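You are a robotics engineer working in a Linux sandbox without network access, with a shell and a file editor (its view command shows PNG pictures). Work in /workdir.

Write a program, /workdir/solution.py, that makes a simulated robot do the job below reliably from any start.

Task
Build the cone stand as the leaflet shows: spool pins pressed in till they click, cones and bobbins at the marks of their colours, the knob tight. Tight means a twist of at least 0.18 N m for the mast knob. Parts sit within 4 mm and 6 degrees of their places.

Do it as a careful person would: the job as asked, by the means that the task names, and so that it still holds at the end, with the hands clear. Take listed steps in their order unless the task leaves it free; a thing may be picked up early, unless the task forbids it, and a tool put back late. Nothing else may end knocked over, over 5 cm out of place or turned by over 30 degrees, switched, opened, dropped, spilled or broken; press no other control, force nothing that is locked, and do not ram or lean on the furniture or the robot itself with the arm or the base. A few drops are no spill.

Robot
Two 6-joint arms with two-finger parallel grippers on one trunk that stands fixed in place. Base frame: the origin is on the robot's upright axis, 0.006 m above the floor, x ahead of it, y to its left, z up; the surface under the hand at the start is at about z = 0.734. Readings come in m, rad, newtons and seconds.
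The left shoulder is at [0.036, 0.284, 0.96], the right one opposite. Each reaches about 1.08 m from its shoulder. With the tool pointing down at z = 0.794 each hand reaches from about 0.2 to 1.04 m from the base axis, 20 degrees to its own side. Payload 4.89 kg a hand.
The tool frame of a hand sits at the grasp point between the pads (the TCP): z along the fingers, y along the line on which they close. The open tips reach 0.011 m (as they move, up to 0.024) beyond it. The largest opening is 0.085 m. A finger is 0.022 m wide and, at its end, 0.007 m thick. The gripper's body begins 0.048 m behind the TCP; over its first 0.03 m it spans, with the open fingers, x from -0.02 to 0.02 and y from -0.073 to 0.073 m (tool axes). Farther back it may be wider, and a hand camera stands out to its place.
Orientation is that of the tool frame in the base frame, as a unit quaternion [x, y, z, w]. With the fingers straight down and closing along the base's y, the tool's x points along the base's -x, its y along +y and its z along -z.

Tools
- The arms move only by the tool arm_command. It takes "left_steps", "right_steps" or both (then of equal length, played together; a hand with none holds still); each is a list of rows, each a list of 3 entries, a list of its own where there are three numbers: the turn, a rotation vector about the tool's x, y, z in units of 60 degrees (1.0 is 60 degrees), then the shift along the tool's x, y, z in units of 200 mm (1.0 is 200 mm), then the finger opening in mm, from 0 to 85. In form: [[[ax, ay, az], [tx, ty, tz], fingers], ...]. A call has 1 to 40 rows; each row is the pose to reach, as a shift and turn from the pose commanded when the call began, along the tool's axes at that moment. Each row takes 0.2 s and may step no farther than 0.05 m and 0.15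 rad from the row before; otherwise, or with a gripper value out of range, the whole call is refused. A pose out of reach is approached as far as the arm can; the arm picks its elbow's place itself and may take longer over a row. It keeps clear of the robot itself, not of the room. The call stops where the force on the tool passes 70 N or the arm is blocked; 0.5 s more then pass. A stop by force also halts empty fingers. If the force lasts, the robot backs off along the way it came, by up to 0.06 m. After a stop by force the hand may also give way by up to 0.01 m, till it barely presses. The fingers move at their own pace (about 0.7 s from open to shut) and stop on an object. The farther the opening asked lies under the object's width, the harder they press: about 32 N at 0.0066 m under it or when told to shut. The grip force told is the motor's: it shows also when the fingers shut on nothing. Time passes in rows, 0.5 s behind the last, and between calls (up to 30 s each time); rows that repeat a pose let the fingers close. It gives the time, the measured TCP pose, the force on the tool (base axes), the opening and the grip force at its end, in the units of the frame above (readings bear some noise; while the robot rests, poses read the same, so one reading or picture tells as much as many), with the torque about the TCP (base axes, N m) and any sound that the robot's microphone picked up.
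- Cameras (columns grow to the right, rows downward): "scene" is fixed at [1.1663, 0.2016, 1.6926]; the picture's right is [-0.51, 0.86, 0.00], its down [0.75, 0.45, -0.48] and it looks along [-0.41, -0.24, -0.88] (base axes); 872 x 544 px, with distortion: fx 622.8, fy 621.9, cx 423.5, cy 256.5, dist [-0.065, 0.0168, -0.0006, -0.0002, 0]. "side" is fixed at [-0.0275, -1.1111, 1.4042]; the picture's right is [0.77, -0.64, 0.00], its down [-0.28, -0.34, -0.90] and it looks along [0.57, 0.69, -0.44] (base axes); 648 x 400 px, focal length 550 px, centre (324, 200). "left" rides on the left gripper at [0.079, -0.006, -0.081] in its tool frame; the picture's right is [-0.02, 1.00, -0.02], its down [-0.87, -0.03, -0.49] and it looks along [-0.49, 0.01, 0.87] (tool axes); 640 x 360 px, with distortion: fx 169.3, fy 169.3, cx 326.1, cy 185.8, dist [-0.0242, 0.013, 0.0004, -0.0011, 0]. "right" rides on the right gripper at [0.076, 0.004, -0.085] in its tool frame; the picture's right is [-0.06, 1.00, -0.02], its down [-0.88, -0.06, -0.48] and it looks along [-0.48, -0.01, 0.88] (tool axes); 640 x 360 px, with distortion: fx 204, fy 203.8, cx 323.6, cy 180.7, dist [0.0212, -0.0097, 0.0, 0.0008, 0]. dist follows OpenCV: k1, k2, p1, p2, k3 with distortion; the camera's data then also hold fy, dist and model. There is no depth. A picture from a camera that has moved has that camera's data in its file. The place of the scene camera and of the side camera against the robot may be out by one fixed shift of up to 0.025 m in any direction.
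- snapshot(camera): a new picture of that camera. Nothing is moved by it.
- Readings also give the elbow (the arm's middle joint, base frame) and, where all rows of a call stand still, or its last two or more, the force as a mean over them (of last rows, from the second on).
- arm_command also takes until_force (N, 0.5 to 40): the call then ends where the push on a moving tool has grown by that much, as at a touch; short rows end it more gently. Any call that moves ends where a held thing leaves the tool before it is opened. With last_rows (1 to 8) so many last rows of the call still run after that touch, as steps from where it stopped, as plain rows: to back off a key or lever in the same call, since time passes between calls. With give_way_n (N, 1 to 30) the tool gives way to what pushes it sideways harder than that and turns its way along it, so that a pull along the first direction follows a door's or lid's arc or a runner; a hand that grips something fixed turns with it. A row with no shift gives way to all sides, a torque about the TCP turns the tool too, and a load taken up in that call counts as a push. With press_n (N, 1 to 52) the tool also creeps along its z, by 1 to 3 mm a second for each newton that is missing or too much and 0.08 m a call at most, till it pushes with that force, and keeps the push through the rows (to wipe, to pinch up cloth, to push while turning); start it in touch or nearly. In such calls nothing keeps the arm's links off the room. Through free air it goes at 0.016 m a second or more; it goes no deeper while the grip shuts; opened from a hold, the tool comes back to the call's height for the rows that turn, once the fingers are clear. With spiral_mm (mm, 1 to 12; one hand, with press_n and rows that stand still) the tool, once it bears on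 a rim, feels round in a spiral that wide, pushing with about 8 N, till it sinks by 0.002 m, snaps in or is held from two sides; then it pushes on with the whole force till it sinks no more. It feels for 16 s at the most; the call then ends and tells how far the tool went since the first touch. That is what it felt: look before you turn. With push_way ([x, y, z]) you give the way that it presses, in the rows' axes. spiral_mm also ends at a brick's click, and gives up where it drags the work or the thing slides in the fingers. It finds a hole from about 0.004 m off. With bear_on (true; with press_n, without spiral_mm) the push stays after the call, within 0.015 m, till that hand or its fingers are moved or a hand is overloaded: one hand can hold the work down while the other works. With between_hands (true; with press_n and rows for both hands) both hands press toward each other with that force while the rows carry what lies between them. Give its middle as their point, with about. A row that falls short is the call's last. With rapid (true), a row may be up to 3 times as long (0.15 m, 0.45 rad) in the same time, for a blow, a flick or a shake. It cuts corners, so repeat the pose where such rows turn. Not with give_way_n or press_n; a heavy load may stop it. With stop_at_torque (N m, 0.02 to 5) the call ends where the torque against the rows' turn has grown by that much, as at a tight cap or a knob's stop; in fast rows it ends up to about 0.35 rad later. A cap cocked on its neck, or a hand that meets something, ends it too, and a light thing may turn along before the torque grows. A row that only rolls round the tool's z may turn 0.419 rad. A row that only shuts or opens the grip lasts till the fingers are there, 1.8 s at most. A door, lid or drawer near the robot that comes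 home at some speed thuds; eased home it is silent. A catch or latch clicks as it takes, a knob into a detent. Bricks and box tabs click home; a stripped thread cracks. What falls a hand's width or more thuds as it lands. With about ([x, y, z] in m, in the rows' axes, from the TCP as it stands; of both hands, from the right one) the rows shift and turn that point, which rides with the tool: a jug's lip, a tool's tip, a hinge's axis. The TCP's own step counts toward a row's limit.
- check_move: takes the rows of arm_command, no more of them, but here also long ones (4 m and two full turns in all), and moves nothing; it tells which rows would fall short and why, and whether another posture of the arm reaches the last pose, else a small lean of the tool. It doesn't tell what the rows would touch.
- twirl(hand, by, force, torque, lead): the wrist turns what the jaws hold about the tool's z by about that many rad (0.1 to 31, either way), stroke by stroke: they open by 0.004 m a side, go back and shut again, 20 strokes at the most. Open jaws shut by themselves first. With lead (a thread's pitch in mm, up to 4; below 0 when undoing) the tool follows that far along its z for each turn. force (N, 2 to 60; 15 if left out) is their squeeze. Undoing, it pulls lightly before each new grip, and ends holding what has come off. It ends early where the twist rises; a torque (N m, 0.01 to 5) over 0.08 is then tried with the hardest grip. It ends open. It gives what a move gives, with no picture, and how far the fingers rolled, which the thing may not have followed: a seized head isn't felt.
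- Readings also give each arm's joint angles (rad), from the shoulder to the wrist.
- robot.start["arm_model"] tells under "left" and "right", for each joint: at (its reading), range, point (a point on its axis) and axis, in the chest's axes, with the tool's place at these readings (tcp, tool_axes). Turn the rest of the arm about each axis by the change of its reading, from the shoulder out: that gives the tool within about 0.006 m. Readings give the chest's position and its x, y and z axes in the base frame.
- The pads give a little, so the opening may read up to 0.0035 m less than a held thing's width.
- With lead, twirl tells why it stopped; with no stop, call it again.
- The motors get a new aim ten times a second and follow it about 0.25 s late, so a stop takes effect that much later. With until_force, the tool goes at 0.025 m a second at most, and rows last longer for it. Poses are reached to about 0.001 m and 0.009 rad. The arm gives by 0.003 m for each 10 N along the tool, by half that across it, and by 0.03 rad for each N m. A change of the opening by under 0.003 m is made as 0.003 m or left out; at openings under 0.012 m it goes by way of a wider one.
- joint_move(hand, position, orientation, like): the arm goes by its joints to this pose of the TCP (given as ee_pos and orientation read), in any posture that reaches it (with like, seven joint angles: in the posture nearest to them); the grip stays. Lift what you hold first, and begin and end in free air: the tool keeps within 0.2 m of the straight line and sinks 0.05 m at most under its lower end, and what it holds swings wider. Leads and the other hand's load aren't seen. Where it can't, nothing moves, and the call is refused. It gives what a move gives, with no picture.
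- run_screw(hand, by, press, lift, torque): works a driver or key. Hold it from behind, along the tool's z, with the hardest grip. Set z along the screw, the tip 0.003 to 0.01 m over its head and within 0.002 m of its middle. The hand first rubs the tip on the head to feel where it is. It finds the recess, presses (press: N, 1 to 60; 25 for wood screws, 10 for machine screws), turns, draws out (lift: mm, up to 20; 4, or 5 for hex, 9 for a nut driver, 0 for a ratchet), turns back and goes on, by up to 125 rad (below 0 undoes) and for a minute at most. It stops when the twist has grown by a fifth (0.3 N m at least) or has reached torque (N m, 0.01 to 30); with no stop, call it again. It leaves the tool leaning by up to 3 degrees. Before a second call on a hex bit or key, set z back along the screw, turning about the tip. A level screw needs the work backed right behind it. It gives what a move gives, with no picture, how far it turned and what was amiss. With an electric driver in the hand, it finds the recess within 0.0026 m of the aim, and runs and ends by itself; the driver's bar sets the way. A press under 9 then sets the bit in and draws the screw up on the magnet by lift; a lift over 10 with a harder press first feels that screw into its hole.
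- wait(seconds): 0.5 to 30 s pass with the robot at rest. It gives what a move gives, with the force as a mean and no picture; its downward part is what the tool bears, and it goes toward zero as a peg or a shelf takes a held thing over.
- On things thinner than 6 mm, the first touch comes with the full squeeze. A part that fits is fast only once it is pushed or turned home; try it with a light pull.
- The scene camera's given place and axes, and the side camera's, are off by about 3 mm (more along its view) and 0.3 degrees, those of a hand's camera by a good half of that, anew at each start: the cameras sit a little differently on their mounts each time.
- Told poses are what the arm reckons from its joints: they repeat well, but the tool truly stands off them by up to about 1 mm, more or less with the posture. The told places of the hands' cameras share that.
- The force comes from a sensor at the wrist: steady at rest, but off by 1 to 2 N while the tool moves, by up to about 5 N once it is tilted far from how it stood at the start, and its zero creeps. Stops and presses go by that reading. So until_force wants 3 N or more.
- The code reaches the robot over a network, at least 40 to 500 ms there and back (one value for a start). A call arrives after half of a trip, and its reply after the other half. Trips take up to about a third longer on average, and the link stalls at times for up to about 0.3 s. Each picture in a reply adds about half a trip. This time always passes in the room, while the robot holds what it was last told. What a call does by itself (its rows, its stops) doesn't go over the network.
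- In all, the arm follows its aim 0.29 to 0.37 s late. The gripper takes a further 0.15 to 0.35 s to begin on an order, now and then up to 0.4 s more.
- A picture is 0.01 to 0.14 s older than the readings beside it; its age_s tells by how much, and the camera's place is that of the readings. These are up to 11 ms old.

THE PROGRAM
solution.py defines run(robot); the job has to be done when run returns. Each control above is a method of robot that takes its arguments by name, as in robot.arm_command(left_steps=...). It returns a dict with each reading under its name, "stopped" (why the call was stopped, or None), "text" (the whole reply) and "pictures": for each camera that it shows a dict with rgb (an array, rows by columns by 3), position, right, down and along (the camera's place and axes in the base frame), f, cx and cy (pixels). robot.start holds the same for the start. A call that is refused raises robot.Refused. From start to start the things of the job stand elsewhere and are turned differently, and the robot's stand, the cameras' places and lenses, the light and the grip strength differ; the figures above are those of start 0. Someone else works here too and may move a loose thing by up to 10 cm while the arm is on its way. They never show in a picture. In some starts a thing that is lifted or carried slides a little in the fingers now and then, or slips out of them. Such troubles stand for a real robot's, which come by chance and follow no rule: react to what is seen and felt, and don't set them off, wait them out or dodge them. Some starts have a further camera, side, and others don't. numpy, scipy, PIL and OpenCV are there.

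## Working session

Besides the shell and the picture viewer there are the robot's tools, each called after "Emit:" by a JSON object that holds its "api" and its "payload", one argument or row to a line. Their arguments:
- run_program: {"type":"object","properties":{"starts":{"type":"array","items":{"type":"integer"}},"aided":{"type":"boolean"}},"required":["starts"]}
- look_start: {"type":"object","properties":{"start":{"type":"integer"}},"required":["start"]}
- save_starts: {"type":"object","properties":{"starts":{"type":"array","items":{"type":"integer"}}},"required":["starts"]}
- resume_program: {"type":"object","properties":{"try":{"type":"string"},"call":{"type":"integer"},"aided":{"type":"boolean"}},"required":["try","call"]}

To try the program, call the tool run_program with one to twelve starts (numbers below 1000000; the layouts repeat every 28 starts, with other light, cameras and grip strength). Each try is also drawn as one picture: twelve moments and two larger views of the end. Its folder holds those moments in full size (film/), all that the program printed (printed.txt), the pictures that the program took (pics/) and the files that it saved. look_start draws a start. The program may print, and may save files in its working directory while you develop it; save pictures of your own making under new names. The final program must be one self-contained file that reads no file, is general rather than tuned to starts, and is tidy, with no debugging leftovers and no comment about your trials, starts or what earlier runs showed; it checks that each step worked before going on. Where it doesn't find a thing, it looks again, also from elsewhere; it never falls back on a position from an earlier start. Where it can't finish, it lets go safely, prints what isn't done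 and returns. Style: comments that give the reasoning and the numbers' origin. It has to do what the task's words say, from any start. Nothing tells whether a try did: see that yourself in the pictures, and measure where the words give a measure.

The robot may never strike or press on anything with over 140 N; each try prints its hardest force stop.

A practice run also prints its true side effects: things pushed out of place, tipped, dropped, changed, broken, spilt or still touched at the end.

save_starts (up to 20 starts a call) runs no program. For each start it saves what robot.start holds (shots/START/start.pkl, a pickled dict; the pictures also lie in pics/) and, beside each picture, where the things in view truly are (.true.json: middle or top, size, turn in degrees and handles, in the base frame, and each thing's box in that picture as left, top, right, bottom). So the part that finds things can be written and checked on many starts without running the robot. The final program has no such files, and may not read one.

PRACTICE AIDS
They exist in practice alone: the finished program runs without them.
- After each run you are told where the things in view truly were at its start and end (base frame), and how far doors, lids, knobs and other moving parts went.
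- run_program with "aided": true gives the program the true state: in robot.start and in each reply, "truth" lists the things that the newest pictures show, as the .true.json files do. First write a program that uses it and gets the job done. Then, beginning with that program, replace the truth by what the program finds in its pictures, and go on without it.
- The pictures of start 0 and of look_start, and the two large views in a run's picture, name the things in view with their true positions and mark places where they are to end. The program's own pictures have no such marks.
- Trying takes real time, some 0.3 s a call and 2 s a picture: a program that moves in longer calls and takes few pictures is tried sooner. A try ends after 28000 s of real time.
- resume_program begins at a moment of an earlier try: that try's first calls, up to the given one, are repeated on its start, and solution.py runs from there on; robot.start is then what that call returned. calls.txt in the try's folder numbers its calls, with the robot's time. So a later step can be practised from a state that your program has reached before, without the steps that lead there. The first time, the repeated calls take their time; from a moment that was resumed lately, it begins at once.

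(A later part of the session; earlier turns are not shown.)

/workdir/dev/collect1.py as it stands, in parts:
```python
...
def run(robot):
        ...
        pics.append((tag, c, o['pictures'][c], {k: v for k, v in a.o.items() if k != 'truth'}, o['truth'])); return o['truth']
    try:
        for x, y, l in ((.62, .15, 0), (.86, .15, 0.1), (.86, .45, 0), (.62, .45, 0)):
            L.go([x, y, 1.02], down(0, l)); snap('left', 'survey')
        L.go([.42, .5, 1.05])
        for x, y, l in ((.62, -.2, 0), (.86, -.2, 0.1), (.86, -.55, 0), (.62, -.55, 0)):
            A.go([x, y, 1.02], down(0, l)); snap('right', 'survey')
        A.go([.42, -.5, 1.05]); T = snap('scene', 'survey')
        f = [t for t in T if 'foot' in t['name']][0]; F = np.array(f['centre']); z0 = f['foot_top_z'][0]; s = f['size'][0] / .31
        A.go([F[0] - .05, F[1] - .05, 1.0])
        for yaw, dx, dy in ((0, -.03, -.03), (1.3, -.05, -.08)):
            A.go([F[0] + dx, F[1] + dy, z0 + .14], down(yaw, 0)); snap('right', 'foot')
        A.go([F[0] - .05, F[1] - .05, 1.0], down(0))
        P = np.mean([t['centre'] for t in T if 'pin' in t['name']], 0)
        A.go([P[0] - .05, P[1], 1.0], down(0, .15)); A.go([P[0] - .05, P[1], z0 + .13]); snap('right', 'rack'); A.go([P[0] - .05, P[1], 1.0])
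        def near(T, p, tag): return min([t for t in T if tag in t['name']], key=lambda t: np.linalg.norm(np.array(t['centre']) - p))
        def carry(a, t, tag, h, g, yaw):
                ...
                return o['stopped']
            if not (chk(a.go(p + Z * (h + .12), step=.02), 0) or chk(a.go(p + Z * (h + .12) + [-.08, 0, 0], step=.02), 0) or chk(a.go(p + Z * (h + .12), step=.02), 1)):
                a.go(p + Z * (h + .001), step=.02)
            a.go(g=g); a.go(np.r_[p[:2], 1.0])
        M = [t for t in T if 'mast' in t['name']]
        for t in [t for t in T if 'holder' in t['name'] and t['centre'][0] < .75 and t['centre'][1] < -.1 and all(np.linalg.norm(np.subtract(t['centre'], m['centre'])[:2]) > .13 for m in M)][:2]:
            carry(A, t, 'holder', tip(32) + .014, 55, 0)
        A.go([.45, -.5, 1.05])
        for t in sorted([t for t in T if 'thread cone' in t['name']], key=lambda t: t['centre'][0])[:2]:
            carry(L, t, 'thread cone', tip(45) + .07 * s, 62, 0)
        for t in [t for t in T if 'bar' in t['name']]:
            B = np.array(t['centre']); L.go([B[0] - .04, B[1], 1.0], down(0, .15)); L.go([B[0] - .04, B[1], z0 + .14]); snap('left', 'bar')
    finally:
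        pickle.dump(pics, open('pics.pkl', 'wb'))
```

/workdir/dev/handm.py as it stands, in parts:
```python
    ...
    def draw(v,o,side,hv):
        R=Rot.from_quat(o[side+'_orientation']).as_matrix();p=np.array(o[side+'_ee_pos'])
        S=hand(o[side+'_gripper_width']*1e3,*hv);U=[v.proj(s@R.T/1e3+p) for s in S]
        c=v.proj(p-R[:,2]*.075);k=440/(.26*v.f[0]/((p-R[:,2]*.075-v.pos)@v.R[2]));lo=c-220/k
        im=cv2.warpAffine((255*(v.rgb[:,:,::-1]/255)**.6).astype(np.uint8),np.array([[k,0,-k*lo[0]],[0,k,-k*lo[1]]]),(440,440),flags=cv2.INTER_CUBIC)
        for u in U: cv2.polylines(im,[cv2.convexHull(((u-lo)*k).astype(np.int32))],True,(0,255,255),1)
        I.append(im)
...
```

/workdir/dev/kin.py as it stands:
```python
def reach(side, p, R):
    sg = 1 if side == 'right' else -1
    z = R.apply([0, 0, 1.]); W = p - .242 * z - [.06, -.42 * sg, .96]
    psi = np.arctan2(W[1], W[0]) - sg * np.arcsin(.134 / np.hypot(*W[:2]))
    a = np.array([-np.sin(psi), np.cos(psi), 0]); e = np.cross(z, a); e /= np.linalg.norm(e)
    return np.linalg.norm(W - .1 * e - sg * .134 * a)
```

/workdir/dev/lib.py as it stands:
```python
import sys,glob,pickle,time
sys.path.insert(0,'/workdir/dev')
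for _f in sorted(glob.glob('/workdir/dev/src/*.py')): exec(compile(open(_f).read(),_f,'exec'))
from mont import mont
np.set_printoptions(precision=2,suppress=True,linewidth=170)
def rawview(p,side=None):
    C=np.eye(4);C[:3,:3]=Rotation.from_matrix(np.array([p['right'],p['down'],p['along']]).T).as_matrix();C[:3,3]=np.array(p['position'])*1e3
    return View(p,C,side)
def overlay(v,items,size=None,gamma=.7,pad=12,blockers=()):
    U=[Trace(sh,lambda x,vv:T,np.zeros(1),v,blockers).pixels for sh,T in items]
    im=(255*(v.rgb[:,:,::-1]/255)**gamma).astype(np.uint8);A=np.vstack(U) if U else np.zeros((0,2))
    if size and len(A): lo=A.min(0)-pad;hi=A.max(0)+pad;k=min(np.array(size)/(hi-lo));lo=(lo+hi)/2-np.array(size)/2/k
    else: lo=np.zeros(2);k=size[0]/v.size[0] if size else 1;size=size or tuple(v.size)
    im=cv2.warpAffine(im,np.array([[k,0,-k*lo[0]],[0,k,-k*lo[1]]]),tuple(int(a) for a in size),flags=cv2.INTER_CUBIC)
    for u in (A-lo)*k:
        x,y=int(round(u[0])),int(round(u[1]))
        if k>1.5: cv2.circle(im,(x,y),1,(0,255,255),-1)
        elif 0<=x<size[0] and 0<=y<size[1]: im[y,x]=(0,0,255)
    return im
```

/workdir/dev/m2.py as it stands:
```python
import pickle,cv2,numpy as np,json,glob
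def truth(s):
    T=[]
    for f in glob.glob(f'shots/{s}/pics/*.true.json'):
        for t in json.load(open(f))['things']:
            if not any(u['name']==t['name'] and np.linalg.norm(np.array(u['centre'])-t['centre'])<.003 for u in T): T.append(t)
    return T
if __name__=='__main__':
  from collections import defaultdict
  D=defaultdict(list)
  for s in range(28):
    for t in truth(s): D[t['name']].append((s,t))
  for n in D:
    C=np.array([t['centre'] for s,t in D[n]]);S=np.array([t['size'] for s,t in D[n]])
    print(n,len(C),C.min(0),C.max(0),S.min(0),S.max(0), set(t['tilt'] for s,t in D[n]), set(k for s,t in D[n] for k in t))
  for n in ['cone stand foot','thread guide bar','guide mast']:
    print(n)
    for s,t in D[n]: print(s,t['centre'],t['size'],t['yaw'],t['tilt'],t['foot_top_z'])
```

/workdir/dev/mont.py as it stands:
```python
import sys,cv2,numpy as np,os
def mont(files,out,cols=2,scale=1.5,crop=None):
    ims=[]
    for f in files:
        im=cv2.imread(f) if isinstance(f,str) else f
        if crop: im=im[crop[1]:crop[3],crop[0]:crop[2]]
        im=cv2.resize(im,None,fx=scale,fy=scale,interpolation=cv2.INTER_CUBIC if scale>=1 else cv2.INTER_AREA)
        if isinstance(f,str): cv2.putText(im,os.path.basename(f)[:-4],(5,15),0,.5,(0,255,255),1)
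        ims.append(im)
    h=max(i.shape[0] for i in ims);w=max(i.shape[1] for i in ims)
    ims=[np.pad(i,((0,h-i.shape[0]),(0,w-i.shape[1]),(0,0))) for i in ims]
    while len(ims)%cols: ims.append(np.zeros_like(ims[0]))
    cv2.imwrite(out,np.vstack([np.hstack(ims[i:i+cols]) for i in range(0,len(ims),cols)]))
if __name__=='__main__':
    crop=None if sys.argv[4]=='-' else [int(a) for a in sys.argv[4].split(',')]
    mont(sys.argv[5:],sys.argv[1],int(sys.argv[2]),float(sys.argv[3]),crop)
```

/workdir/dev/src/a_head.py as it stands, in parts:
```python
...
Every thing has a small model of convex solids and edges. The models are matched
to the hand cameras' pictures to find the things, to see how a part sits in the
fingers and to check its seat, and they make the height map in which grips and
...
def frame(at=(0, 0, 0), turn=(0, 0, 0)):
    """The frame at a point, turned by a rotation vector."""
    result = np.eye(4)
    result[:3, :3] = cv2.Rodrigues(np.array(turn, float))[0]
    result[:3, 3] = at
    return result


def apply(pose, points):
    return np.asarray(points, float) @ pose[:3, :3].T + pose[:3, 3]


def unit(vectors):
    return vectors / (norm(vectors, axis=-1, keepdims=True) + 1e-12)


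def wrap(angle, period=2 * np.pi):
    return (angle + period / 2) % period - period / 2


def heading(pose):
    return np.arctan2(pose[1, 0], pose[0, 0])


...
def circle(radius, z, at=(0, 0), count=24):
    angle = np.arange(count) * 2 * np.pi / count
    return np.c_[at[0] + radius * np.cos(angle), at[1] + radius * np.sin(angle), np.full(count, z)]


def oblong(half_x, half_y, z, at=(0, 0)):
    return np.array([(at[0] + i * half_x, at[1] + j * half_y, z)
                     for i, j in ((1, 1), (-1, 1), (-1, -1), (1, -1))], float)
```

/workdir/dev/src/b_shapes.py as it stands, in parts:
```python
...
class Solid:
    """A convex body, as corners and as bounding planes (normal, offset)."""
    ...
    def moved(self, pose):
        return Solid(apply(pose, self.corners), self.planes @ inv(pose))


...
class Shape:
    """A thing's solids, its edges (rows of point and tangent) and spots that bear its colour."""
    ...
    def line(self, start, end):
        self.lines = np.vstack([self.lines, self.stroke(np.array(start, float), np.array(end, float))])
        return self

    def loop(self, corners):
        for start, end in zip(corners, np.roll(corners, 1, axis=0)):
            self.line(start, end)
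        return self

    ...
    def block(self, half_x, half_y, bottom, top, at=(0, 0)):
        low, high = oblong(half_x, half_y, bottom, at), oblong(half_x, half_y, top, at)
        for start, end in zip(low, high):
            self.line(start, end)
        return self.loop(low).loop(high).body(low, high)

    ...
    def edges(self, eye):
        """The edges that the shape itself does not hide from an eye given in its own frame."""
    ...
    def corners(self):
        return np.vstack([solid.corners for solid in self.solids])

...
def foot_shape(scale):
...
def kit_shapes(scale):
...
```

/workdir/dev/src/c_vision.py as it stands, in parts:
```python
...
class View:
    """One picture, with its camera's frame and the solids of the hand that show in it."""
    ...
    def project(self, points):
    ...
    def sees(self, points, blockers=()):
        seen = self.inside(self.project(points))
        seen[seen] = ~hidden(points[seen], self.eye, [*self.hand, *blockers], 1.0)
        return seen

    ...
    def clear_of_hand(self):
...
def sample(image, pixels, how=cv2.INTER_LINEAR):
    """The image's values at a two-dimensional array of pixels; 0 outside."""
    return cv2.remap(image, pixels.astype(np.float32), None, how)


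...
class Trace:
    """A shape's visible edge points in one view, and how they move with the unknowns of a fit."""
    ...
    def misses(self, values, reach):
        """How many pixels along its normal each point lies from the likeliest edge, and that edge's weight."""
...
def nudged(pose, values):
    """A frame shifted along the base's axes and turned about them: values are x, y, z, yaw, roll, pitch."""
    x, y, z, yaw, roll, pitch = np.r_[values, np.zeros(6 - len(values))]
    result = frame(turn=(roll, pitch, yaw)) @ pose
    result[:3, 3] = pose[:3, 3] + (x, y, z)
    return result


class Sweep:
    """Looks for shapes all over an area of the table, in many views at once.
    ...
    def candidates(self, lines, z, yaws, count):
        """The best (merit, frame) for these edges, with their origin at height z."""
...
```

```bash
cd /workdir && cat > dev/src/d_body.py <<'E'
# ---------------------------------------------------------------- the robot's body
# A hand's pose is the row (x, y, z, yaw, lean). The fingers always close along a level line.
# At yaw 0 and lean 0 they point down, with the camera on the robot's side; a lean tips them
# about the closing line towards the yaw's direction.

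def tool_axes(poses):
    yaw, lean = poses[..., 3], poses[..., 4, None]
    ahead = np.stack([np.cos(yaw), np.sin(yaw), 0 * yaw], -1)
    return np.stack([-np.cos(lean) * ahead - np.sin(lean) * UP, np.cross(UP, ahead),
                     np.sin(lean) * ahead - np.cos(lean) * UP], -1)


def tool_frame(pose):
    result = frame(pose[:3])
    result[:3, :3] = tool_axes(pose)
    return result


def tool_pose(frames, pivot=(0, 0, 0)):
    """The nearest poses to tool frames that leave the pivot, a point of the tool, where it is."""
    yaw = np.arctan2(-frames[..., 0, 1], frames[..., 1, 1])
    lean = np.arctan2(frames[..., 0, 2] * np.cos(yaw) + frames[..., 1, 2] * np.sin(yaw), -frames[..., 2, 2])
    poses = np.concatenate([frames[..., :3, 3], np.stack([yaw, lean], -1)], -1)
    poses[..., :3] += (frames[..., :3, :3] - tool_axes(poses)) @ np.array(pivot, float)
    return poses


def shifted(pose, by):
    return pose + np.r_[by, 0, 0]


def raised(pose, by):
    return shifted(pose, by * UP)


def carried(poses, points):
    """Points of the tool in the base frame, as (pose, point, 3)."""
    return points @ np.swapaxes(tool_axes(poses), 1, 2) + poses[:, None, :3]


def tip_length(opening):
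    """How far the tips reach beyond the TCP: 11 mm when open, 24 mm when shut, on 57 mm links."""
    return 24.3 - 57.15 + np.sqrt(57.15 ** 2 - (opening / 2 - 5.2) ** 2)


def finger_solids(opening, tip=None):
    """The two pads, the two linkages and the palm, as outlined in the scene camera's pictures."""
    y, tip, shut = opening / 2, tip or tip_length(opening), 1 - opening / 85

    def prism(half_x, side, outline):
        return Solid([(x, side * across, z) for across, z in outline for x in (-half_x, half_x)])

    pad = [(y, tip), (y + 7.5, tip), (y + 14, tip - 20), (y + 14, tip - 38), (y, tip - 38)]
    links = [(y + 1, tip - 38), (y + 14, tip - 38), (y + 32, tip - 46), (68 - 7 * shut, 27 * shut - 92),
             (30, -90), (6, -78), (y + 1, tip - 46)]
    palm = [oblong(20, 18, -63), oblong(20, 42, -80), circle(38, -95, count=12), circle(38, -142, count=12)]
    return [prism(11, 1, pad), prism(11, -1, pad), prism(19.5, 1, links), prism(19.5, -1, links), Solid(np.vstack(palm))]


def skin(solids, spacing):
    """Points all over the solids' surfaces, about that far apart."""
    points = []
    for solid in solids:
        for triangle in solid.corners[ConvexHull(solid.corners).simplices]:
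            count = int(2 * norm(np.ptp(triangle, axis=0)) / spacing) + 1
            i, j = np.triu_indices(count + 1)
            points.append(np.c_[i, j - i, count - j] @ triangle / count)
    points = np.vstack(points)
    points = points[np.unique(np.round(points / spacing), axis=0, return_index=True)[1]]
    return np.vstack([points] + [solid.corners for solid in solids])


class Limb:
    """An arm's measures, from the start's arm model: what it reaches and what room it takes."""

    # The links' housings lie within this distance of the lines between the joints.
    GIRTH = 52

    def __init__(self, start, side):
        model = start["arm_model"][side]
        joints, axes = 1000 * np.array(model["point"]), np.array(model["axis"])
        self.side = side
        self.shoulder = 1000 * np.array(start["chest position"]) + joints[0]
        self.upper = norm(np.cross(joints[3] - joints[1], axes[1]))
        self.fore = norm(joints[4] - joints[3])
        self.offset = (joints[5] - joints[0]) @ axes[1]
        self.wrist = abs((joints[6] - joints[5]) @ axes[5])
        self.tool = (1000 * np.array(model["tcp"]) - joints[5]) @ axes[6]
        self.roll_limit = model["range"][6][1]
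        self.mount = inv(told_tool(start, side)) @ told_camera(start["pictures"][side])
        housing = apply(self.mount, np.vstack([oblong(15, 15, 0), oblong(15, 15, -26)]))
        bracket = np.vstack([housing[4:], oblong(5, 15, -115, (35, 0)), oblong(5, 15, -142, (35, 0))])
        plug = np.vstack([oblong(14, 20, z, (-44, 0)) for z in (-130, -85)])
        self.fittings = skin([Solid(housing), Solid(bracket), Solid(plug)], 9)

    @lru_cache(maxsize=None)
    def hand_points(self, opening, shut_to):
        """Points on the pads, as long as they get while shutting, and points on the rest of the hand."""
        solids = finger_solids(opening, tip_length(shut_to))
        return skin(solids[:2], 5), np.vstack([skin(solids[2:], 9), self.fittings])

    def posture(self, poses):
        """For each pose: the reach to spare in mm, the last joint's angle, and the joints from the hand up."""
        axes = tool_axes(poses)
        hand = poses[:, :3] - self.tool * axes[..., 2]
        out = hand - self.shoulder
        swing = np.arctan2(out[:, 1], out[:, 0]) - np.arcsin(np.clip(self.offset / norm(out[:, :2], axis=1), -1, 1))
        across = np.c_[-np.sin(swing), np.cos(swing), 0 * swing]
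        ahead = unit(np.cross(axes[..., 2], across))
        wrist = hand - self.wrist * ahead
        span = wrist - self.offset * across - self.shoulder
        length = norm(span, axis=1, keepdims=True)
        along = (length ** 2 + self.upper ** 2 - self.fore ** 2) / (2 * length)
        rise = np.sqrt(np.maximum(self.upper ** 2 - along ** 2, 0))
        elbow = self.shoulder + (along * span + rise * np.cross(span, across)) / length
        roll = np.arctan2((ahead * axes[..., 1]).sum(1), -(ahead * axes[..., 0]).sum(1))
        joints = [hand + 90 * axes[..., 2], hand, wrist, self.shoulder + span, elbow]
        return self.upper + self.fore - length[:, 0], roll, joints

    def reaches(self, poses, spare=10, roll_spare=0.06):
        left, roll, _ = self.posture(poses)
        return (left > spare) & (abs(roll) < self.roll_limit - roll_spare)

    def bones(self, poses):
        """Points along the wrist's and the forearm's middle lines, which run on 20 mm past each joint."""
        joints = self.posture(poses)[2]
        return np.concatenate([np.linspace(start - 20 * unit(end - start), end + 20 * unit(end - start), count, axis=1)
                               for start, end, count in zip(joints, joints[1:], (5, 5, 6, 12))], 1)

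    def unwound(self, poses):
        """The same poses with the yaw on the turn that the last joint can take."""
        out = poses[..., :3] - self.tool * tool_axes(poses)[..., 2] - self.shoulder
        swing = np.arctan2(out[..., 1], out[..., 0]) - self.offset / norm(out[..., :2], axis=-1)
        poses = poses.copy()
        poses[..., 3] = swing + wrap(poses[..., 3] - swing)
        return poses

    def drawn_in(self, poses):
        """The same poses, pulled towards the shoulder where they are out of reach."""
        poses = poses.copy()
        for _ in range(4):
            short = np.maximum(7 - self.posture(poses)[0], 0)
            poses[:, :2] += short[:, None] * unit(self.shoulder[:2] - poses[:, :2])
        return poses


def told_tool(reply, side):
    return frame(1000 * np.array(reply[side + "_ee_pos"]), Rotation.from_quat(reply[side + "_orientation"]).as_rotvec())


def told_camera(picture):
    axes = np.array([picture["right"], picture["down"], picture["along"]]).T
    return frame(1000 * np.array(picture["position"]), Rotation.from_matrix(axes).as_rotvec())


E
cat >> dev/lib.py <<'E'
def old(s,tags=('survey',)):
    P=pickle.load(open(f'/workdir/runs/006_start{s}/pics.pkl','rb'));V=[];T=[]
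    for tag,cam,p,o,tr in P:
        if tag in tags and cam!='scene':
            V.append(View(p,told_camera(p),cam,[x.moved(told_tool(o,cam)) for x in finger_solids(o[cam+'_gripper_width']*1e3)]))
        if tag=='survey':
            for t in tr:
                if not any(u['name']==t['name'] and norm(np.array(u['centre'])-t['centre'])<.003 for u in T): T.append(t)
    return V,T
E
cat > /tmp/t2.py <<'E'
exec(open('/workdir/dev/lib.py').read())
for s in (33,39,46,52,53,54):
    V,T=old(s);t0=time.time()
    sw=Sweep(V,(450,-800),(1200,700));t1=time.time()
    C=[(m,P,k) for k in (.95,1,1.05) for z in (734,746) for m,P in sw.candidates(foot_shape(k).edges(np.array([0,0,1e3])),z,np.arange(0,360,4)*DEG,2)]
    C.sort(key=lambda c:-c[0]);t2=time.time()
    f=[t for t in T if 'foot' in t['name']][0];print(s,'true',f['centre'],f['foot_top_z'][0],f['yaw'],round(f['size'][0]/.31,3),'t %.1f %.1f'%(t1-t0,t2-t1))
    F=foot_shape(1);R=[]
    for m,P,k in C[:3]+C[-1:]:
        r=fit(F,lambda x,v:nudged(P,x[:4])@np.diag([k+x[4]]*3+[1]),(3,3,5,.03,.02),V,play=1.5);Q=nudged(P,r.values[:4]);R.append((r.score,Q,k+r.values[4]))
        print('  %.2f %.2f'%(m,r.score),Q[:3,3],round(heading(Q)/DEG,1),round(k+r.values[4],3))
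    _,Q,k=max(R,key=lambda r:r[0]);K=kit_shapes(k);print('  fit t',round(time.time()-t2,1))
    for kind,n,name in (('cone',6,'thread cone'),('holder',7,'holder'),('bobbin',8,'bobbin'),('bar',2,'bar'),('rack',3,'pin')):
        t0=time.time();sh=K[kind];out=[]
        for m,P in sw.candidates(sh.edges(np.array([0,0,1e3])),Q[2,3],[0] if n>3 else np.arange(0,360,4)*DEG,n):
            r=fit(sh,lambda x,v:nudged(P,x),(3,3) if n>3 else (3,3,5 if kind=='bar' else .5,.03),V,play=1.5);U=nudged(P,r.values)
            out.append('%.2f/%.2f:%.0f'%(m,r.score,min(norm(U[:2,3]-1e3*np.array(t['centre'][:2])) for t in T if name in t['name'])))
        print('  ',kind,*out,'t %.1f'%(time.time()-t0))
E
python /tmp/t2.py
```

```text
33 true [0.831, -0.01, 0.764] 0.743 -108.0 0.965 t 0.8 5.4
  0.24 0.52 [828.16 -10.16 743.16] -108.6 0.959
  0.21 0.52 [827.32  -9.12 743.16] -108.3 0.962
  0.18 0.52 [828.92 -10.34 742.4 ] -109.0 0.96
  0.11 0.23 [845.9   64.61 744.61] 71.6 1.015
  fit t 0.5
   cone 0.34/0.58:2 0.32/0.64:1 0.30/0.55:2 0.29/0.58:2 0.27/0.33:772 0.24/0.32:474 t 0.9
   holder 0.29/0.51:5 0.27/0.54:4 0.27/0.53:5 0.25/0.53:4 0.25/0.29:315 0.23/0.27:296 0.21/0.23:168 t 0.7
   bobbin 0.31/0.54:3 0.31/0.47:1 0.30/0.45:103 0.26/0.41:551 0.21/0.38:439 0.21/0.18:226 0.21/0.35:109 0.21/0.30:433 t 0.6
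   bar 0.26/0.49:1 0.25/0.39:323 t 0.5
   rack 0.30/0.66:8 0.22/0.44:4 0.19/0.27:678 t 0.6
39 true [0.848, -0.207, 0.76] 0.738 -83.0 1.01 t 0.5 5.0
  0.21 0.50 [ 847.66 -205.53  737.03] -82.8 1.007
  0.19 0.49 [ 847.49 -205.83  736.84] -82.8 1.011
  0.12 0.46 [ 848.   -206.15  736.63] -83.0 1.005
  0.07 0.13 [ 836.86 -168.52  742.69] -82.9 1.034
  fit t 0.6
   cone 0.26/0.47:3 0.26/0.59:2 0.25/0.50:1 0.19/0.53:2 0.16/0.22:486 0.16/0.36:532 t 0.9
   holder 0.33/0.51:1 0.28/0.66:2 0.28/0.56:2 0.21/0.50:1 0.17/0.26:213 0.16/0.20:216 0.16/0.24:540 t 0.6
   bobbin 0.29/0.46:2 0.26/0.46:2 0.24/0.34:206 0.21/0.32:191 0.20/0.13:606 0.20/0.30:126 0.19/0.16:606 0.18/0.54:167 t 0.4
   bar 0.24/0.30:24 0.22/0.38:415 t 1.1
   rack 0.20/0.60:3 0.14/0.16:662 0.14/0.20:664 t 0.7
46 true [0.835, -0.125, 0.763] 0.74 -91.0 1.042 t 0.5 5.1
  0.21 0.54 [ 834.51 -124.48  742.89] -90.8 1.036
  0.19 0.54 [ 834.46 -124.45  743.06] -90.8 1.035
  0.15 0.55 [ 834.86 -124.42  742.41] -90.8 1.037
  0.08 0.12 [516.79 -66.85 733.75] -89.8 0.958
  fit t 0.6
   cone 0.28/0.61:2 0.26/0.57:1 0.23/0.56:1 0.23/0.64:1 0.19/0.25:131 0.15/0.29:685 t 0.8
   holder 0.34/0.61:1 0.28/0.57:1 0.26/0.56:0 0.25/0.28:315 0.21/0.52:0 0.20/0.28:190 0.18/0.28:231 t 0.6
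   bobbin 0.37/0.56:1 0.33/0.56:1 0.29/0.47:77 0.27/0.43:314 0.25/0.33:435 0.25/0.35:425 0.23/0.25:178 0.23/0.28:237 t 0.5
   bar 0.27/0.40:496 0.27/0.41:511 t 0.6
   rack 0.25/0.60:5 0.20/0.23:667 0.18/0.21:682 t 0.6
52 true [0.847, -0.074, 0.761] 0.74 -75.0 0.974 t 0.5 5.4
  0.18 0.54 [847.77 -74.54 737.96] -75.3 0.973
  0.15 0.54 [847.42 -74.59 738.22] -75.3 0.973
  0.14 0.38 [849.84 -74.88 735.09] -75.2 0.985
  0.07 0.18 [ 488.78 -249.12  744.39] 90.9 1.045
  fit t 0.5
   cone 0.33/0.63:1 0.30/0.63:0 0.27/0.60:1 0.26/0.56:1 0.17/0.21:157 0.15/0.21:158 t 0.8
   holder 0.33/0.67:2 0.32/0.62:1 0.32/0.61:2 0.30/0.59:3 0.20/0.27:236 0.19/0.29:215 0.19/0.24:195 t 0.6
   bobbin 0.37/0.63:0 0.29/0.60:1 0.26/0.43:146 0.22/0.29:400 0.21/0.27:370 0.20/0.33:184 0.20/0.12:627 0.18/0.19:180 t 0.4
   bar 0.22/0.43:560 0.22/0.42:498 t 0.8
   rack 0.22/0.58:7 0.18/0.18:507 0.16/0.29:419 t 0.6
53 true [0.826, -0.018, 0.769] 0.746 163.0 1.013 t 0.5 5.1
  0.24 0.52 [828.71 -18.99 747.13] 163.1 1.007
  0.21 0.51 [828.9  -18.95 746.96] 163.1 1.008
  0.15 0.32 [830.54 -15.66 744.23] 163.1 1.03
  0.10 0.20 [491.44  26.14 734.48] 88.5 0.954
  fit t 0.4
   cone 0.39/0.75:5 0.31/0.56:5 0.30/0.58:4 0.28/0.55:5 0.18/0.20:176 0.16/0.29:700 t 0.8
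   holder 0.33/0.57:0 0.31/0.54:1 0.28/0.54:1 0.27/0.57:1 0.24/0.35:466 0.23/0.33:215 0.22/0.28:280 t 0.6
   bobbin 0.33/0.54:3 0.30/0.42:514 0.28/0.45:1 0.25/0.38:59 0.24/0.27:207 0.22/0.39:343 0.22/0.38:341 0.22/0.19:146 t 0.5
   bar 0.30/0.41:531 0.30/0.43:514 t 0.4
   rack 0.25/0.61:5 0.16/0.38:0 0.16/0.32:809 t 1.0
54 true [0.832, 0.035, 0.758] 0.735 -80.0 1.023 t 0.5 5.3
  0.22 0.55 [831.32  36.02 736.44] -80.0 1.02
  0.21 0.55 [831.2   36.02 736.65] -80.0 1.02
  0.13 0.27 [817.26 114.12 737.01] -79.9 1.015
  0.08 0.14 [1104.35    9.72  745.32] -83.4 0.956
  fit t 0.6
   cone 0.29/0.59:1 0.27/0.60:1 0.26/0.57:1 0.20/0.56:1 0.18/0.25:732 0.18/0.18:193 t 0.9
   holder 0.38/0.64:3 0.31/0.61:3 0.30/0.54:2 0.25/0.30:107 0.20/0.22:201 0.20/0.22:270 0.19/0.50:3 t 0.7
   bobbin 0.36/0.57:2 0.33/0.53:1 0.27/0.41:323 0.24/0.36:130 0.23/0.27:658 0.23/0.27:398 0.22/0.21:699 0.20/0.24:304 t 0.4
   bar 0.25/0.42:692 0.25/0.43:663 t 1.0
   rack 0.23/0.67:3 0.18/0.06:532 0.18/0.39:672 t 0.6
```

```bash
cd /workdir && cat > /tmp/t3.py <<'E'
exec(open('/workdir/dev/lib.py').read())
I=[]
for s,z0,k in ((33,743,.962),(39,737,1.008),(46,742,1.037),(52,738,.973),(53,747,1.008),(54,736.5,1.02)):
    V,T=old(s,('survey','bar'));sw=Sweep(V,(450,-800),(1350,750))
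    L=Shape(1,8).loop(np.array([(0,210,2),(0,-210,2),(148,-210,257),(148,210,257)],float))
    low=L.lines[L.lines[:,2]<110];t0=time.time();R=[]
    for m,P in sw.candidates(low,z0,np.arange(-30,31,1.5)*DEG,10):
        pl=lambda x,v:nudged(P,x[:4])@np.diag([1+x[4],1+x[5],1+x[6],1])
        r=fit(L,pl,(3,3,2,.01,.04,.02,.03),V,play=1.5);R.append((r.score,m,pl(r.values,0),r.values))
    R.sort(key=lambda r:-r[0]);a=R[0];print(s,'leaf',[round(float(r[0]),2) for r in R],round(a[1],2),a[2][:3,3],round(heading(a[2])/DEG,1),(1+a[3][4:])*[148,210,257],round(time.time()-t0,1))
    C=Shape(k,5).block(80,23,0,5);R=[]
    for m,P in sw.candidates(C.edges(np.array([0,0,1e3])),z0,np.arange(0,180,4)*DEG,10):
        if P[1,3]<50 or P[0,3]>1050: continue
        pl=lambda x,v:nudged(P,x[:4])@np.diag([1+x[4],1+x[5],1,1])
        r=fit(C,pl,(3,3,2,.02,.05,.08),V,play=1.5);R.append((r.score,m,pl(r.values,0),r.values))
    R.sort(key=lambda r:-r[0]);c=R[0] if R else a;print('   cradle',round(c[0],2),round(c[1],2),c[2][:3,3],(1+c[3][4:6])*[80,23])
    I+=[overlay(V[1],[(L,a[2])],(560,315)),overlay(V[-1],[(C,c[2])],(280,315))]
I=[np.hstack(I[i:i+2]) for i in range(0,12,2)]
mont(I,'v/a.png',2,1)
E
python /tmp/t3.py
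```

```text
33 leaf [0.78, 0.77, 0.75, 0.72, 0.7, 0.64, 0.63, 0.61, 0.58, 0.45] 0.42 [1105.42  -99.07  743.9 ] 3.5 [148.56 209.07 256.55] 7.9
   cradle 0.8 0.32 [753.47 387.77 742.76] [77.5  25.35]
39 leaf [0.77, 0.5, 0.43, 0.4, 0.4, 0.39, 0.38, 0.35, 0.32, 0.3] 0.4 [ 985.91 -171.44  739.19] -9.4 [145.5  210.32 259.64] 6.5
   cradle 0.59 0.33 [736.55 248.34 735.65] [78.65 23.98]
46 leaf [0.84, 0.57, 0.44, 0.43, 0.41, 0.4, 0.39, 0.37, 0.37, 0.36] 0.45 [1046.14 -114.03  745.06] 1.3 [146.63 210.76 258.68] 7.1
   cradle 0.58 0.3 [753.57 292.3  742.54] [77.27 24.79]
52 leaf [0.89, 0.62, 0.43, 0.42, 0.41, 0.38, 0.38, 0.38, 0.37, 0.36] 0.43 [1027.12 -128.36  740.54] -0.3 [147.97 211.53 257.32] 6.7
   cradle 0.51 0.25 [817.43 390.2  736.9 ] [80.55 25.61]
53 leaf [0.8, 0.73, 0.7, 0.67, 0.63, 0.62, 0.62, 0.62, 0.54, 0.51] 0.46 [1052.98    6.06  748.85] -1.9 [146.72 209.24 258.44] 7.1
   cradle 0.69 0.35 [828.34 348.72 747.56] [85.47 23.59]
54 leaf [0.84, 0.64, 0.56, 0.54, 0.44, 0.4, 0.39, 0.39, 0.37, 0.35] 0.47 [1065.74  -39.08  739.16] 7.6 [146.16 209.93 259.07] 6.6
   cradle 0.84 0.47 [1065.74  -39.08  739.16] [79.   22.99]
```

View /workdir/v/a.png

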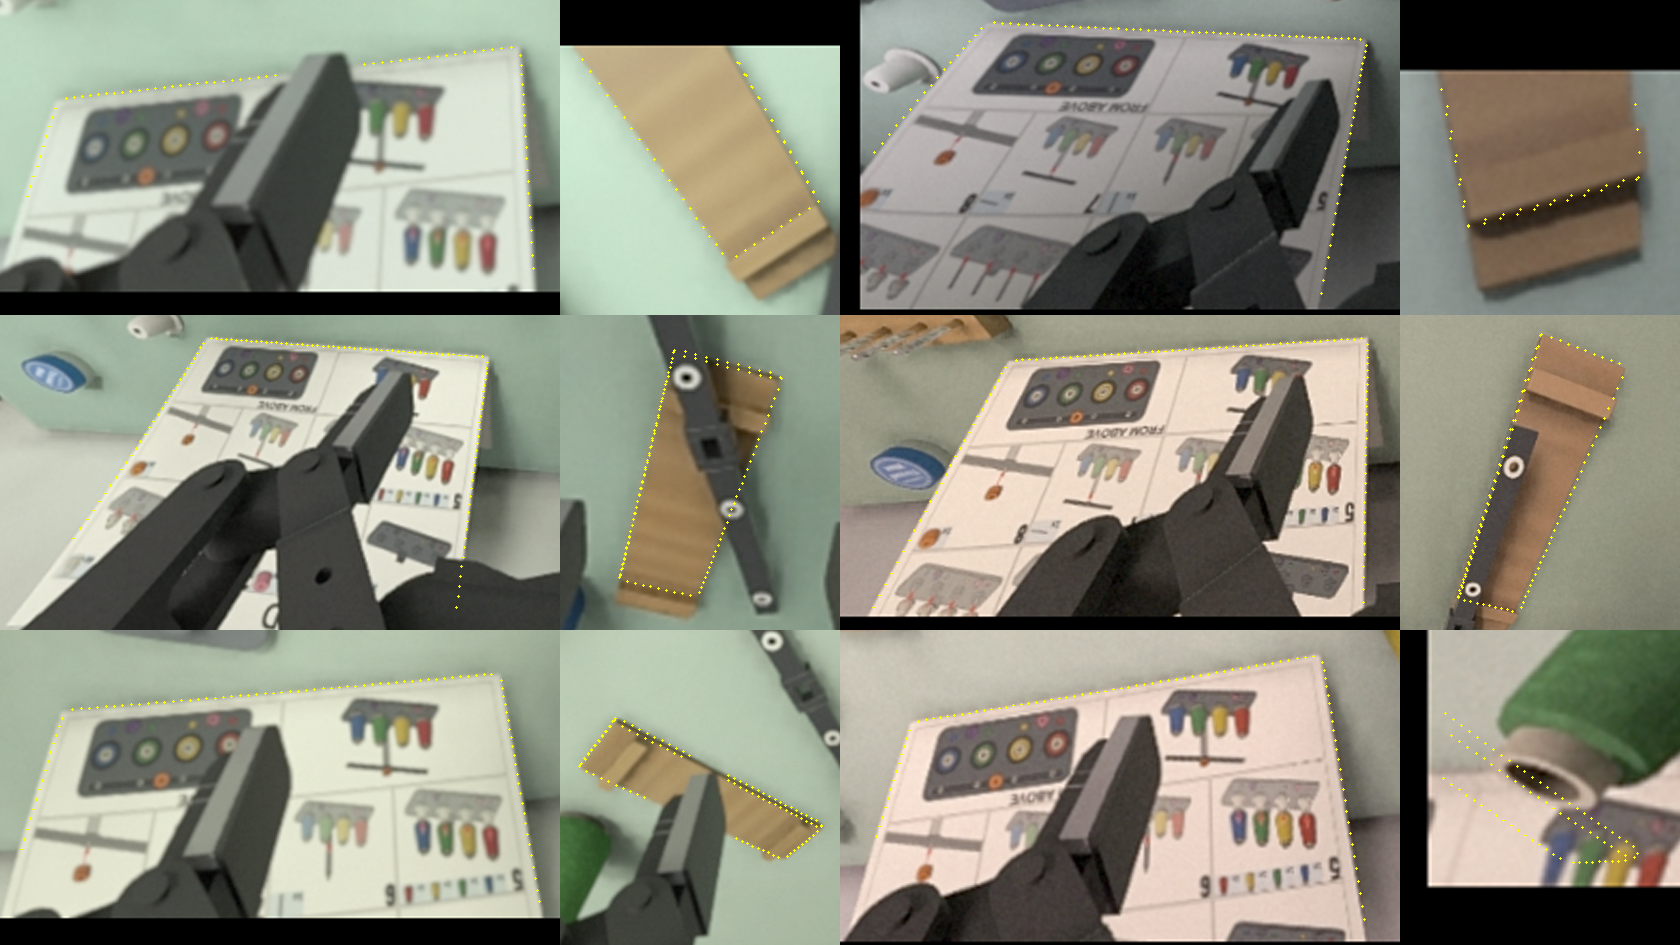

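```bash
cd /workdir && cat > /tmp/t4.py <<'E'
exec(open('/workdir/dev/lib.py').read())
from m2 import truth
out=[]
for s in range(28):
    d=pickle.load(open(f'shots/{s}/start.pkl','rb'));T=truth(s);res=[]
    for c in ('scene','left'):
        v=rawview(d['pictures'][c]);G=np.dstack(np.meshgrid(np.arange(600,1400,4.),np.arange(100,750,4.),[780.],indexing='ij'))
        h=cv2.cvtColor(sample(v.rgb,v.project(G)),cv2.COLOR_RGB2HSV);m=(abs(h[...,0]-88.)<11)&(h[...,1]>130);m=ndimage.binary_opening(m,iterations=2)
        l,n=ndimage.label(m)
        if n: k=np.bincount(l[m]).argmax();res.append(((l==k).sum(),G[l==k].mean(0)[:2]))
    if res:
        p=max(res,key=lambda r:r[0])[1];out.append('%d:(%d,%d) d%d'%(s,*p,min(norm(p-1e3*np.array(t['centre'][:2])) for t in T)))
print(*out,sep='  ')
def hue(V,P):
    R=[]
    for v in V:
        ok=v.sees(P)
        if ok.all():
            L=np.log(v.smooth+12);c=np.median(sample(L,v.project(P)[None])[0],0)-np.median(L[v.clear_of_hand()>0],0)
            R.append((c[0]-(c[1]+c[2])/2)+1j*(c[1]-c[2])*.866)
    z=np.median(np.real(R))+1j*np.median(np.imag(R));return '%4d/%.2f'%(np.angle(z)/DEG,abs(z))
for s in (33,39,46,52,53,54):
    V,T=old(s);f=[t for t in T if 'foot' in t['name']][0];k=f['size'][0]/.31;F=frame((f['centre'][0]*1e3,f['centre'][1]*1e3,f['foot_top_z'][0]*1e3),f['yaw']*DEG*UP)
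    g=lambda n,r,dz:[hue(V,circle(r,dz)+1e3*np.array(t['centre'])) for t in T if n in t['name']]
    print(s,'cones',*sorted(g('thread cone',8,0)),'bob',*g('bobbin',7,6),'hold',g('holder',9,17)[0],'wood',g('pin',15,-18)[0],'\n   dots',*[hue(V,apply(F,circle(2,14,d)*k)) for d in DOTS],*[hue(V,apply(F,circle(12.4,14,d)*k)) for d in PEGS],hue(V,apply(F,circle(12,14,(80,40)))))
E
python /tmp/t4.py
```

```text
0:(1107,309) d286  1:(1029,429) d243  2:(1231,649) d445  3:(1041,558) d319  4:(1191,560) d499  5:(1174,485) d274  6:(1094,280) d214  7:(1131,665) d384  9:(1141,438) d271  10:(1313,595) d489  11:(1247,300) d278  12:(1310,188) d407  13:(1230,349) d302  14:(1119,274) d245  15:(1308,499) d461  16:(1137,583) d271  17:(1117,600) d324  18:(1209,673) d597  19:(1313,475) d449  20:(1195,361) d370  21:(1153,379) d216  22:(1266,556) d518  23:(1204,326) d394  24:(1182,446) d301  25:(1242,622) d542  26:(1151,537) d320  27:(1145,610) d445
33 cones    5/1.22   52/1.22  118/0.51 -142/0.77 bob  -23/0.33  -84/0.50 hold   14/0.02 wood   30/0.53 
   dots   -4/0.99   49/0.91  118/0.38 -138/0.59  -42/0.25  -94/0.24 -111/0.12
39 cones   -2/1.10   52/1.04  116/0.51 -149/0.73 bob  -23/0.35  -80/0.52 hold  -56/0.03 wood   29/0.46 
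   dots    0/0.99   51/0.89  124/0.38 -139/0.66  -34/0.23  -90/0.25 -122/0.10
46 cones    3/1.27   50/1.27  111/0.51 -145/0.81 bob  -24/0.43  -81/0.57 hold  -36/0.08 wood   24/0.55 
   dots   -8/0.89   46/0.76  115/0.28 -142/0.55  -36/0.29  -88/0.25  -97/0.11
52 cones    8/1.12   55/1.09  123/0.43 -142/0.74 bob  -28/0.39  -82/0.50 hold  -45/0.08 wood   29/0.45 
   dots   -7/0.84   47/0.72  114/0.33 -140/0.57  -46/0.26  -90/0.27  -99/0.12
53 cones   -3/1.13   51/1.14  111/0.47 -147/0.74 bob  -30/0.35  -80/0.59 hold  -22/0.06 wood   29/0.42 
   dots    2/0.63   48/0.47  125/0.27 -136/0.49  -40/0.16  -83/0.21 -110/0.10
54 cones    5/1.04   52/1.04  121/0.46 -146/0.70 bob  -29/0.36  -85/0.53 hold -164/0.02 wood   30/0.51 
   dots   -3/0.90   49/0.81  119/0.43 -147/0.65  -39/0.22  -95/0.25 -123/0.11
```

```bash
cd /workdir && cat > /tmp/t5.py <<'E'
exec(open('/workdir/dev/lib.py').read())
I=[];A=[]
def pads(w,hx=11,th=6.5,dt=0):
    S=Shape(1,1.0);t=tip_length(w)+dt
    for g in (-1,1):
        a,b=g*w/2,g*(w/2+th)
        S.line((-hx,a,t-25),(-hx,a,t-2)).line((hx,a,t-30),(hx,a,t-2)).line((hx,b,t-12),(hx,b,t-2)).line((-hx+2,a,t),(hx-2,a,t)).line((hx,a,t),(hx,b,t))
    return S
for s in (33,39,46,52,53,54):
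    P=pickle.load(open(f'/workdir/runs/006_start{s}/pics.pkl','rb'))
    for side in ('left','right'):
        Q=[q for q in P if q[0]=='survey' and q[1]==side]
        V=[View(q[2],inv(told_tool(q[3],side))@told_camera(q[2])) for q in Q];S=pads(85.2)
        r=fit(S,lambda x,v:frame(x),(2,2,2),V,play=.1)
        res=[]
        for v in V:
            t=Trace(S,lambda x,v:frame(x),r.values,v,());m,w=t.misses(r.values,2);e=t.edges;sl=np.einsum('ni,nik->nk',t.normals,t.by_shift)
            ins=abs(e[:,1])<43;alongz=abs(e[:,5])>.9
            res.append([np.median((m/sl[:,0])[alongz&(e[:,0]<0)]),np.median((m/sl[:,1]*np.sign(e[:,1]))[alongz&(e[:,0]>0)&ins]),np.median((m/sl[:,1]*np.sign(e[:,1]))[alongz&~ins]),np.median((m/sl[:,2])[abs(e[:,3])>.9]),np.median((m/sl[:,2])[abs(e[:,4])>.9])])
        print(s,side,r.values,round(r.score,2),np.mean(res,0),Q[0][3][side+'_gripper_width']);A.append(r.values)
        if side=='right' and s in (33,46,53,54):
            H=Shape();H.lines=S.lines[S.lines[:,1]>0];I.append(overlay(V[0],[(H,frame(r.values))],(420,480),.5))
print(np.mean(A,0),np.std(A,0));mont(I,'v/a.png',4,1)
E
python /tmp/t5.py
```

```text
33 left [ 2.62 -1.45  0.18] 0.6 [-1.35  0.1   0.53  0.05 -0.07] 0.0852
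33 right [ 5.32  1.12 -0.42] 0.57 [-1.14  0.17  0.39 -0.07  0.14] 0.0852
39 left [-0.52 -0.55  3.98] 0.6 [-1.19  0.27 -0.88 -0.01  0.36] 0.0853
39 right [ 2.13  1.42 -0.23] 0.55 [ 0.16 -0.13 -0.06 -0.11  0.12] 0.0853
46 left [ 4.28 -0.05 -2.82] 0.59 [-0.81  0.4  -0.56  0.08  0.09] 0.0851
46 right [ 1.88  1.14 -1.72] 0.57 [-1.31  0.32 -0.78 -0.09  0.37] 0.0851
52 left [2.73 1.28 0.85] 0.5 [-1.51  0.13 -0.22  0.09  0.13] 0.0851
52 right [ 0.93 -1.47 -0.05] 0.58 [-1.04  0.28 -0.76 -0.    0.09] 0.0851
53 left [-1.15 -1.68  0.21] 0.55 [-0.96  0.32 -0.42 -0.09 -0.39] 0.0852
53 right [-0.25  0.12 -1.04] 0.59 [ 0.08 -0.05 -0.03 -0.1   0.01] 0.0852
54 left [0.48 0.9  1.9 ] 0.55 [-0.64  0.72 -0.44 -0.3  -0.09] 0.0851
54 right [0.76 1.1  0.77] 0.52 [-0.35  0.03  0.01 -0.14 -0.01] 0.0851
[1.6  0.16 0.13] [1.86 1.13 1.65]/tmp/t5.py:19: RuntimeWarning: divide by zero encountered in divide
  res.append([np.median((m/sl[:,0])[alongz&(e[:,0]<0)]),np.median((m/sl[:,1]*np.sign(e[:,1]))[alongz&(e[:,0]>0)&ins]),np.median((m/sl[:,1]*np.sign(e[:,1]))[alongz&~ins]),np.median((m/sl[:,2])[abs(e[:,3])>.9]),np.median((m/sl[:,2])[abs(e[:,4])>.9])])
```

View /workdir/v/a.png

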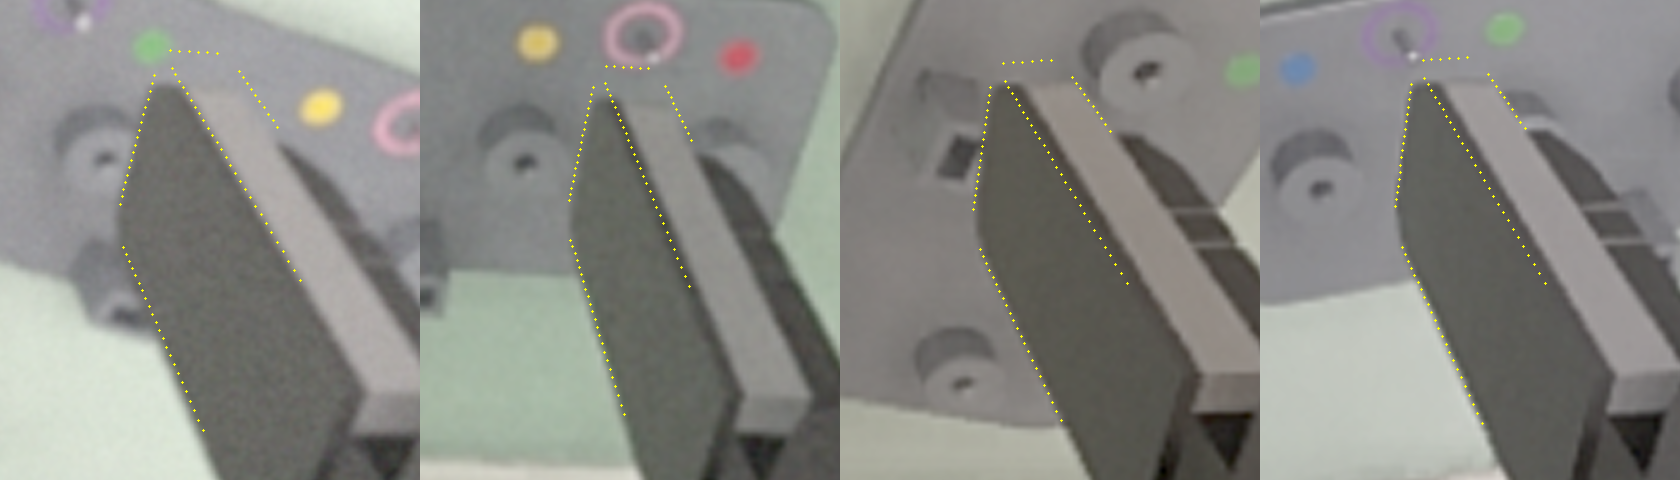

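```bash
cd /workdir && cat > /tmp/t5.py <<'E'
exec(open('/workdir/dev/lib.py').read())
I=[]
for s,side in ((53,'right'),(54,'left'),(33,'right')):
    P=pickle.load(open(f'/workdir/runs/006_start{s}/pics.pkl','rb'))
    Q=[q for q in P if q[1]==side and q[3][side+'_gripper_width']>.084];q=Q[0]
    v=View(q[2],inv(told_tool(q[3],side))@told_camera(q[2]));v.rgb=np.mean([q[2]['rgb'] for q in Q],0)
    for g in (-1,1):
        c=v.project(np.array([0,g*47,-14.]));k=3.4*220/v.focal[0];im=cv2.warpAffine(np.clip(255*(v.rgb[:,:,::-1]/170)**.6,0,255).astype(np.uint8),np.array([[k,0,280-k*c[0]],[0,k,230-k*c[1]]]),(560,460),flags=cv2.INTER_CUBIC);I.append(im)
mont(I[::2]+I[1::2],'v/a.png',3,1)
E
python /tmp/t5.py
```

```text
(no output)
```

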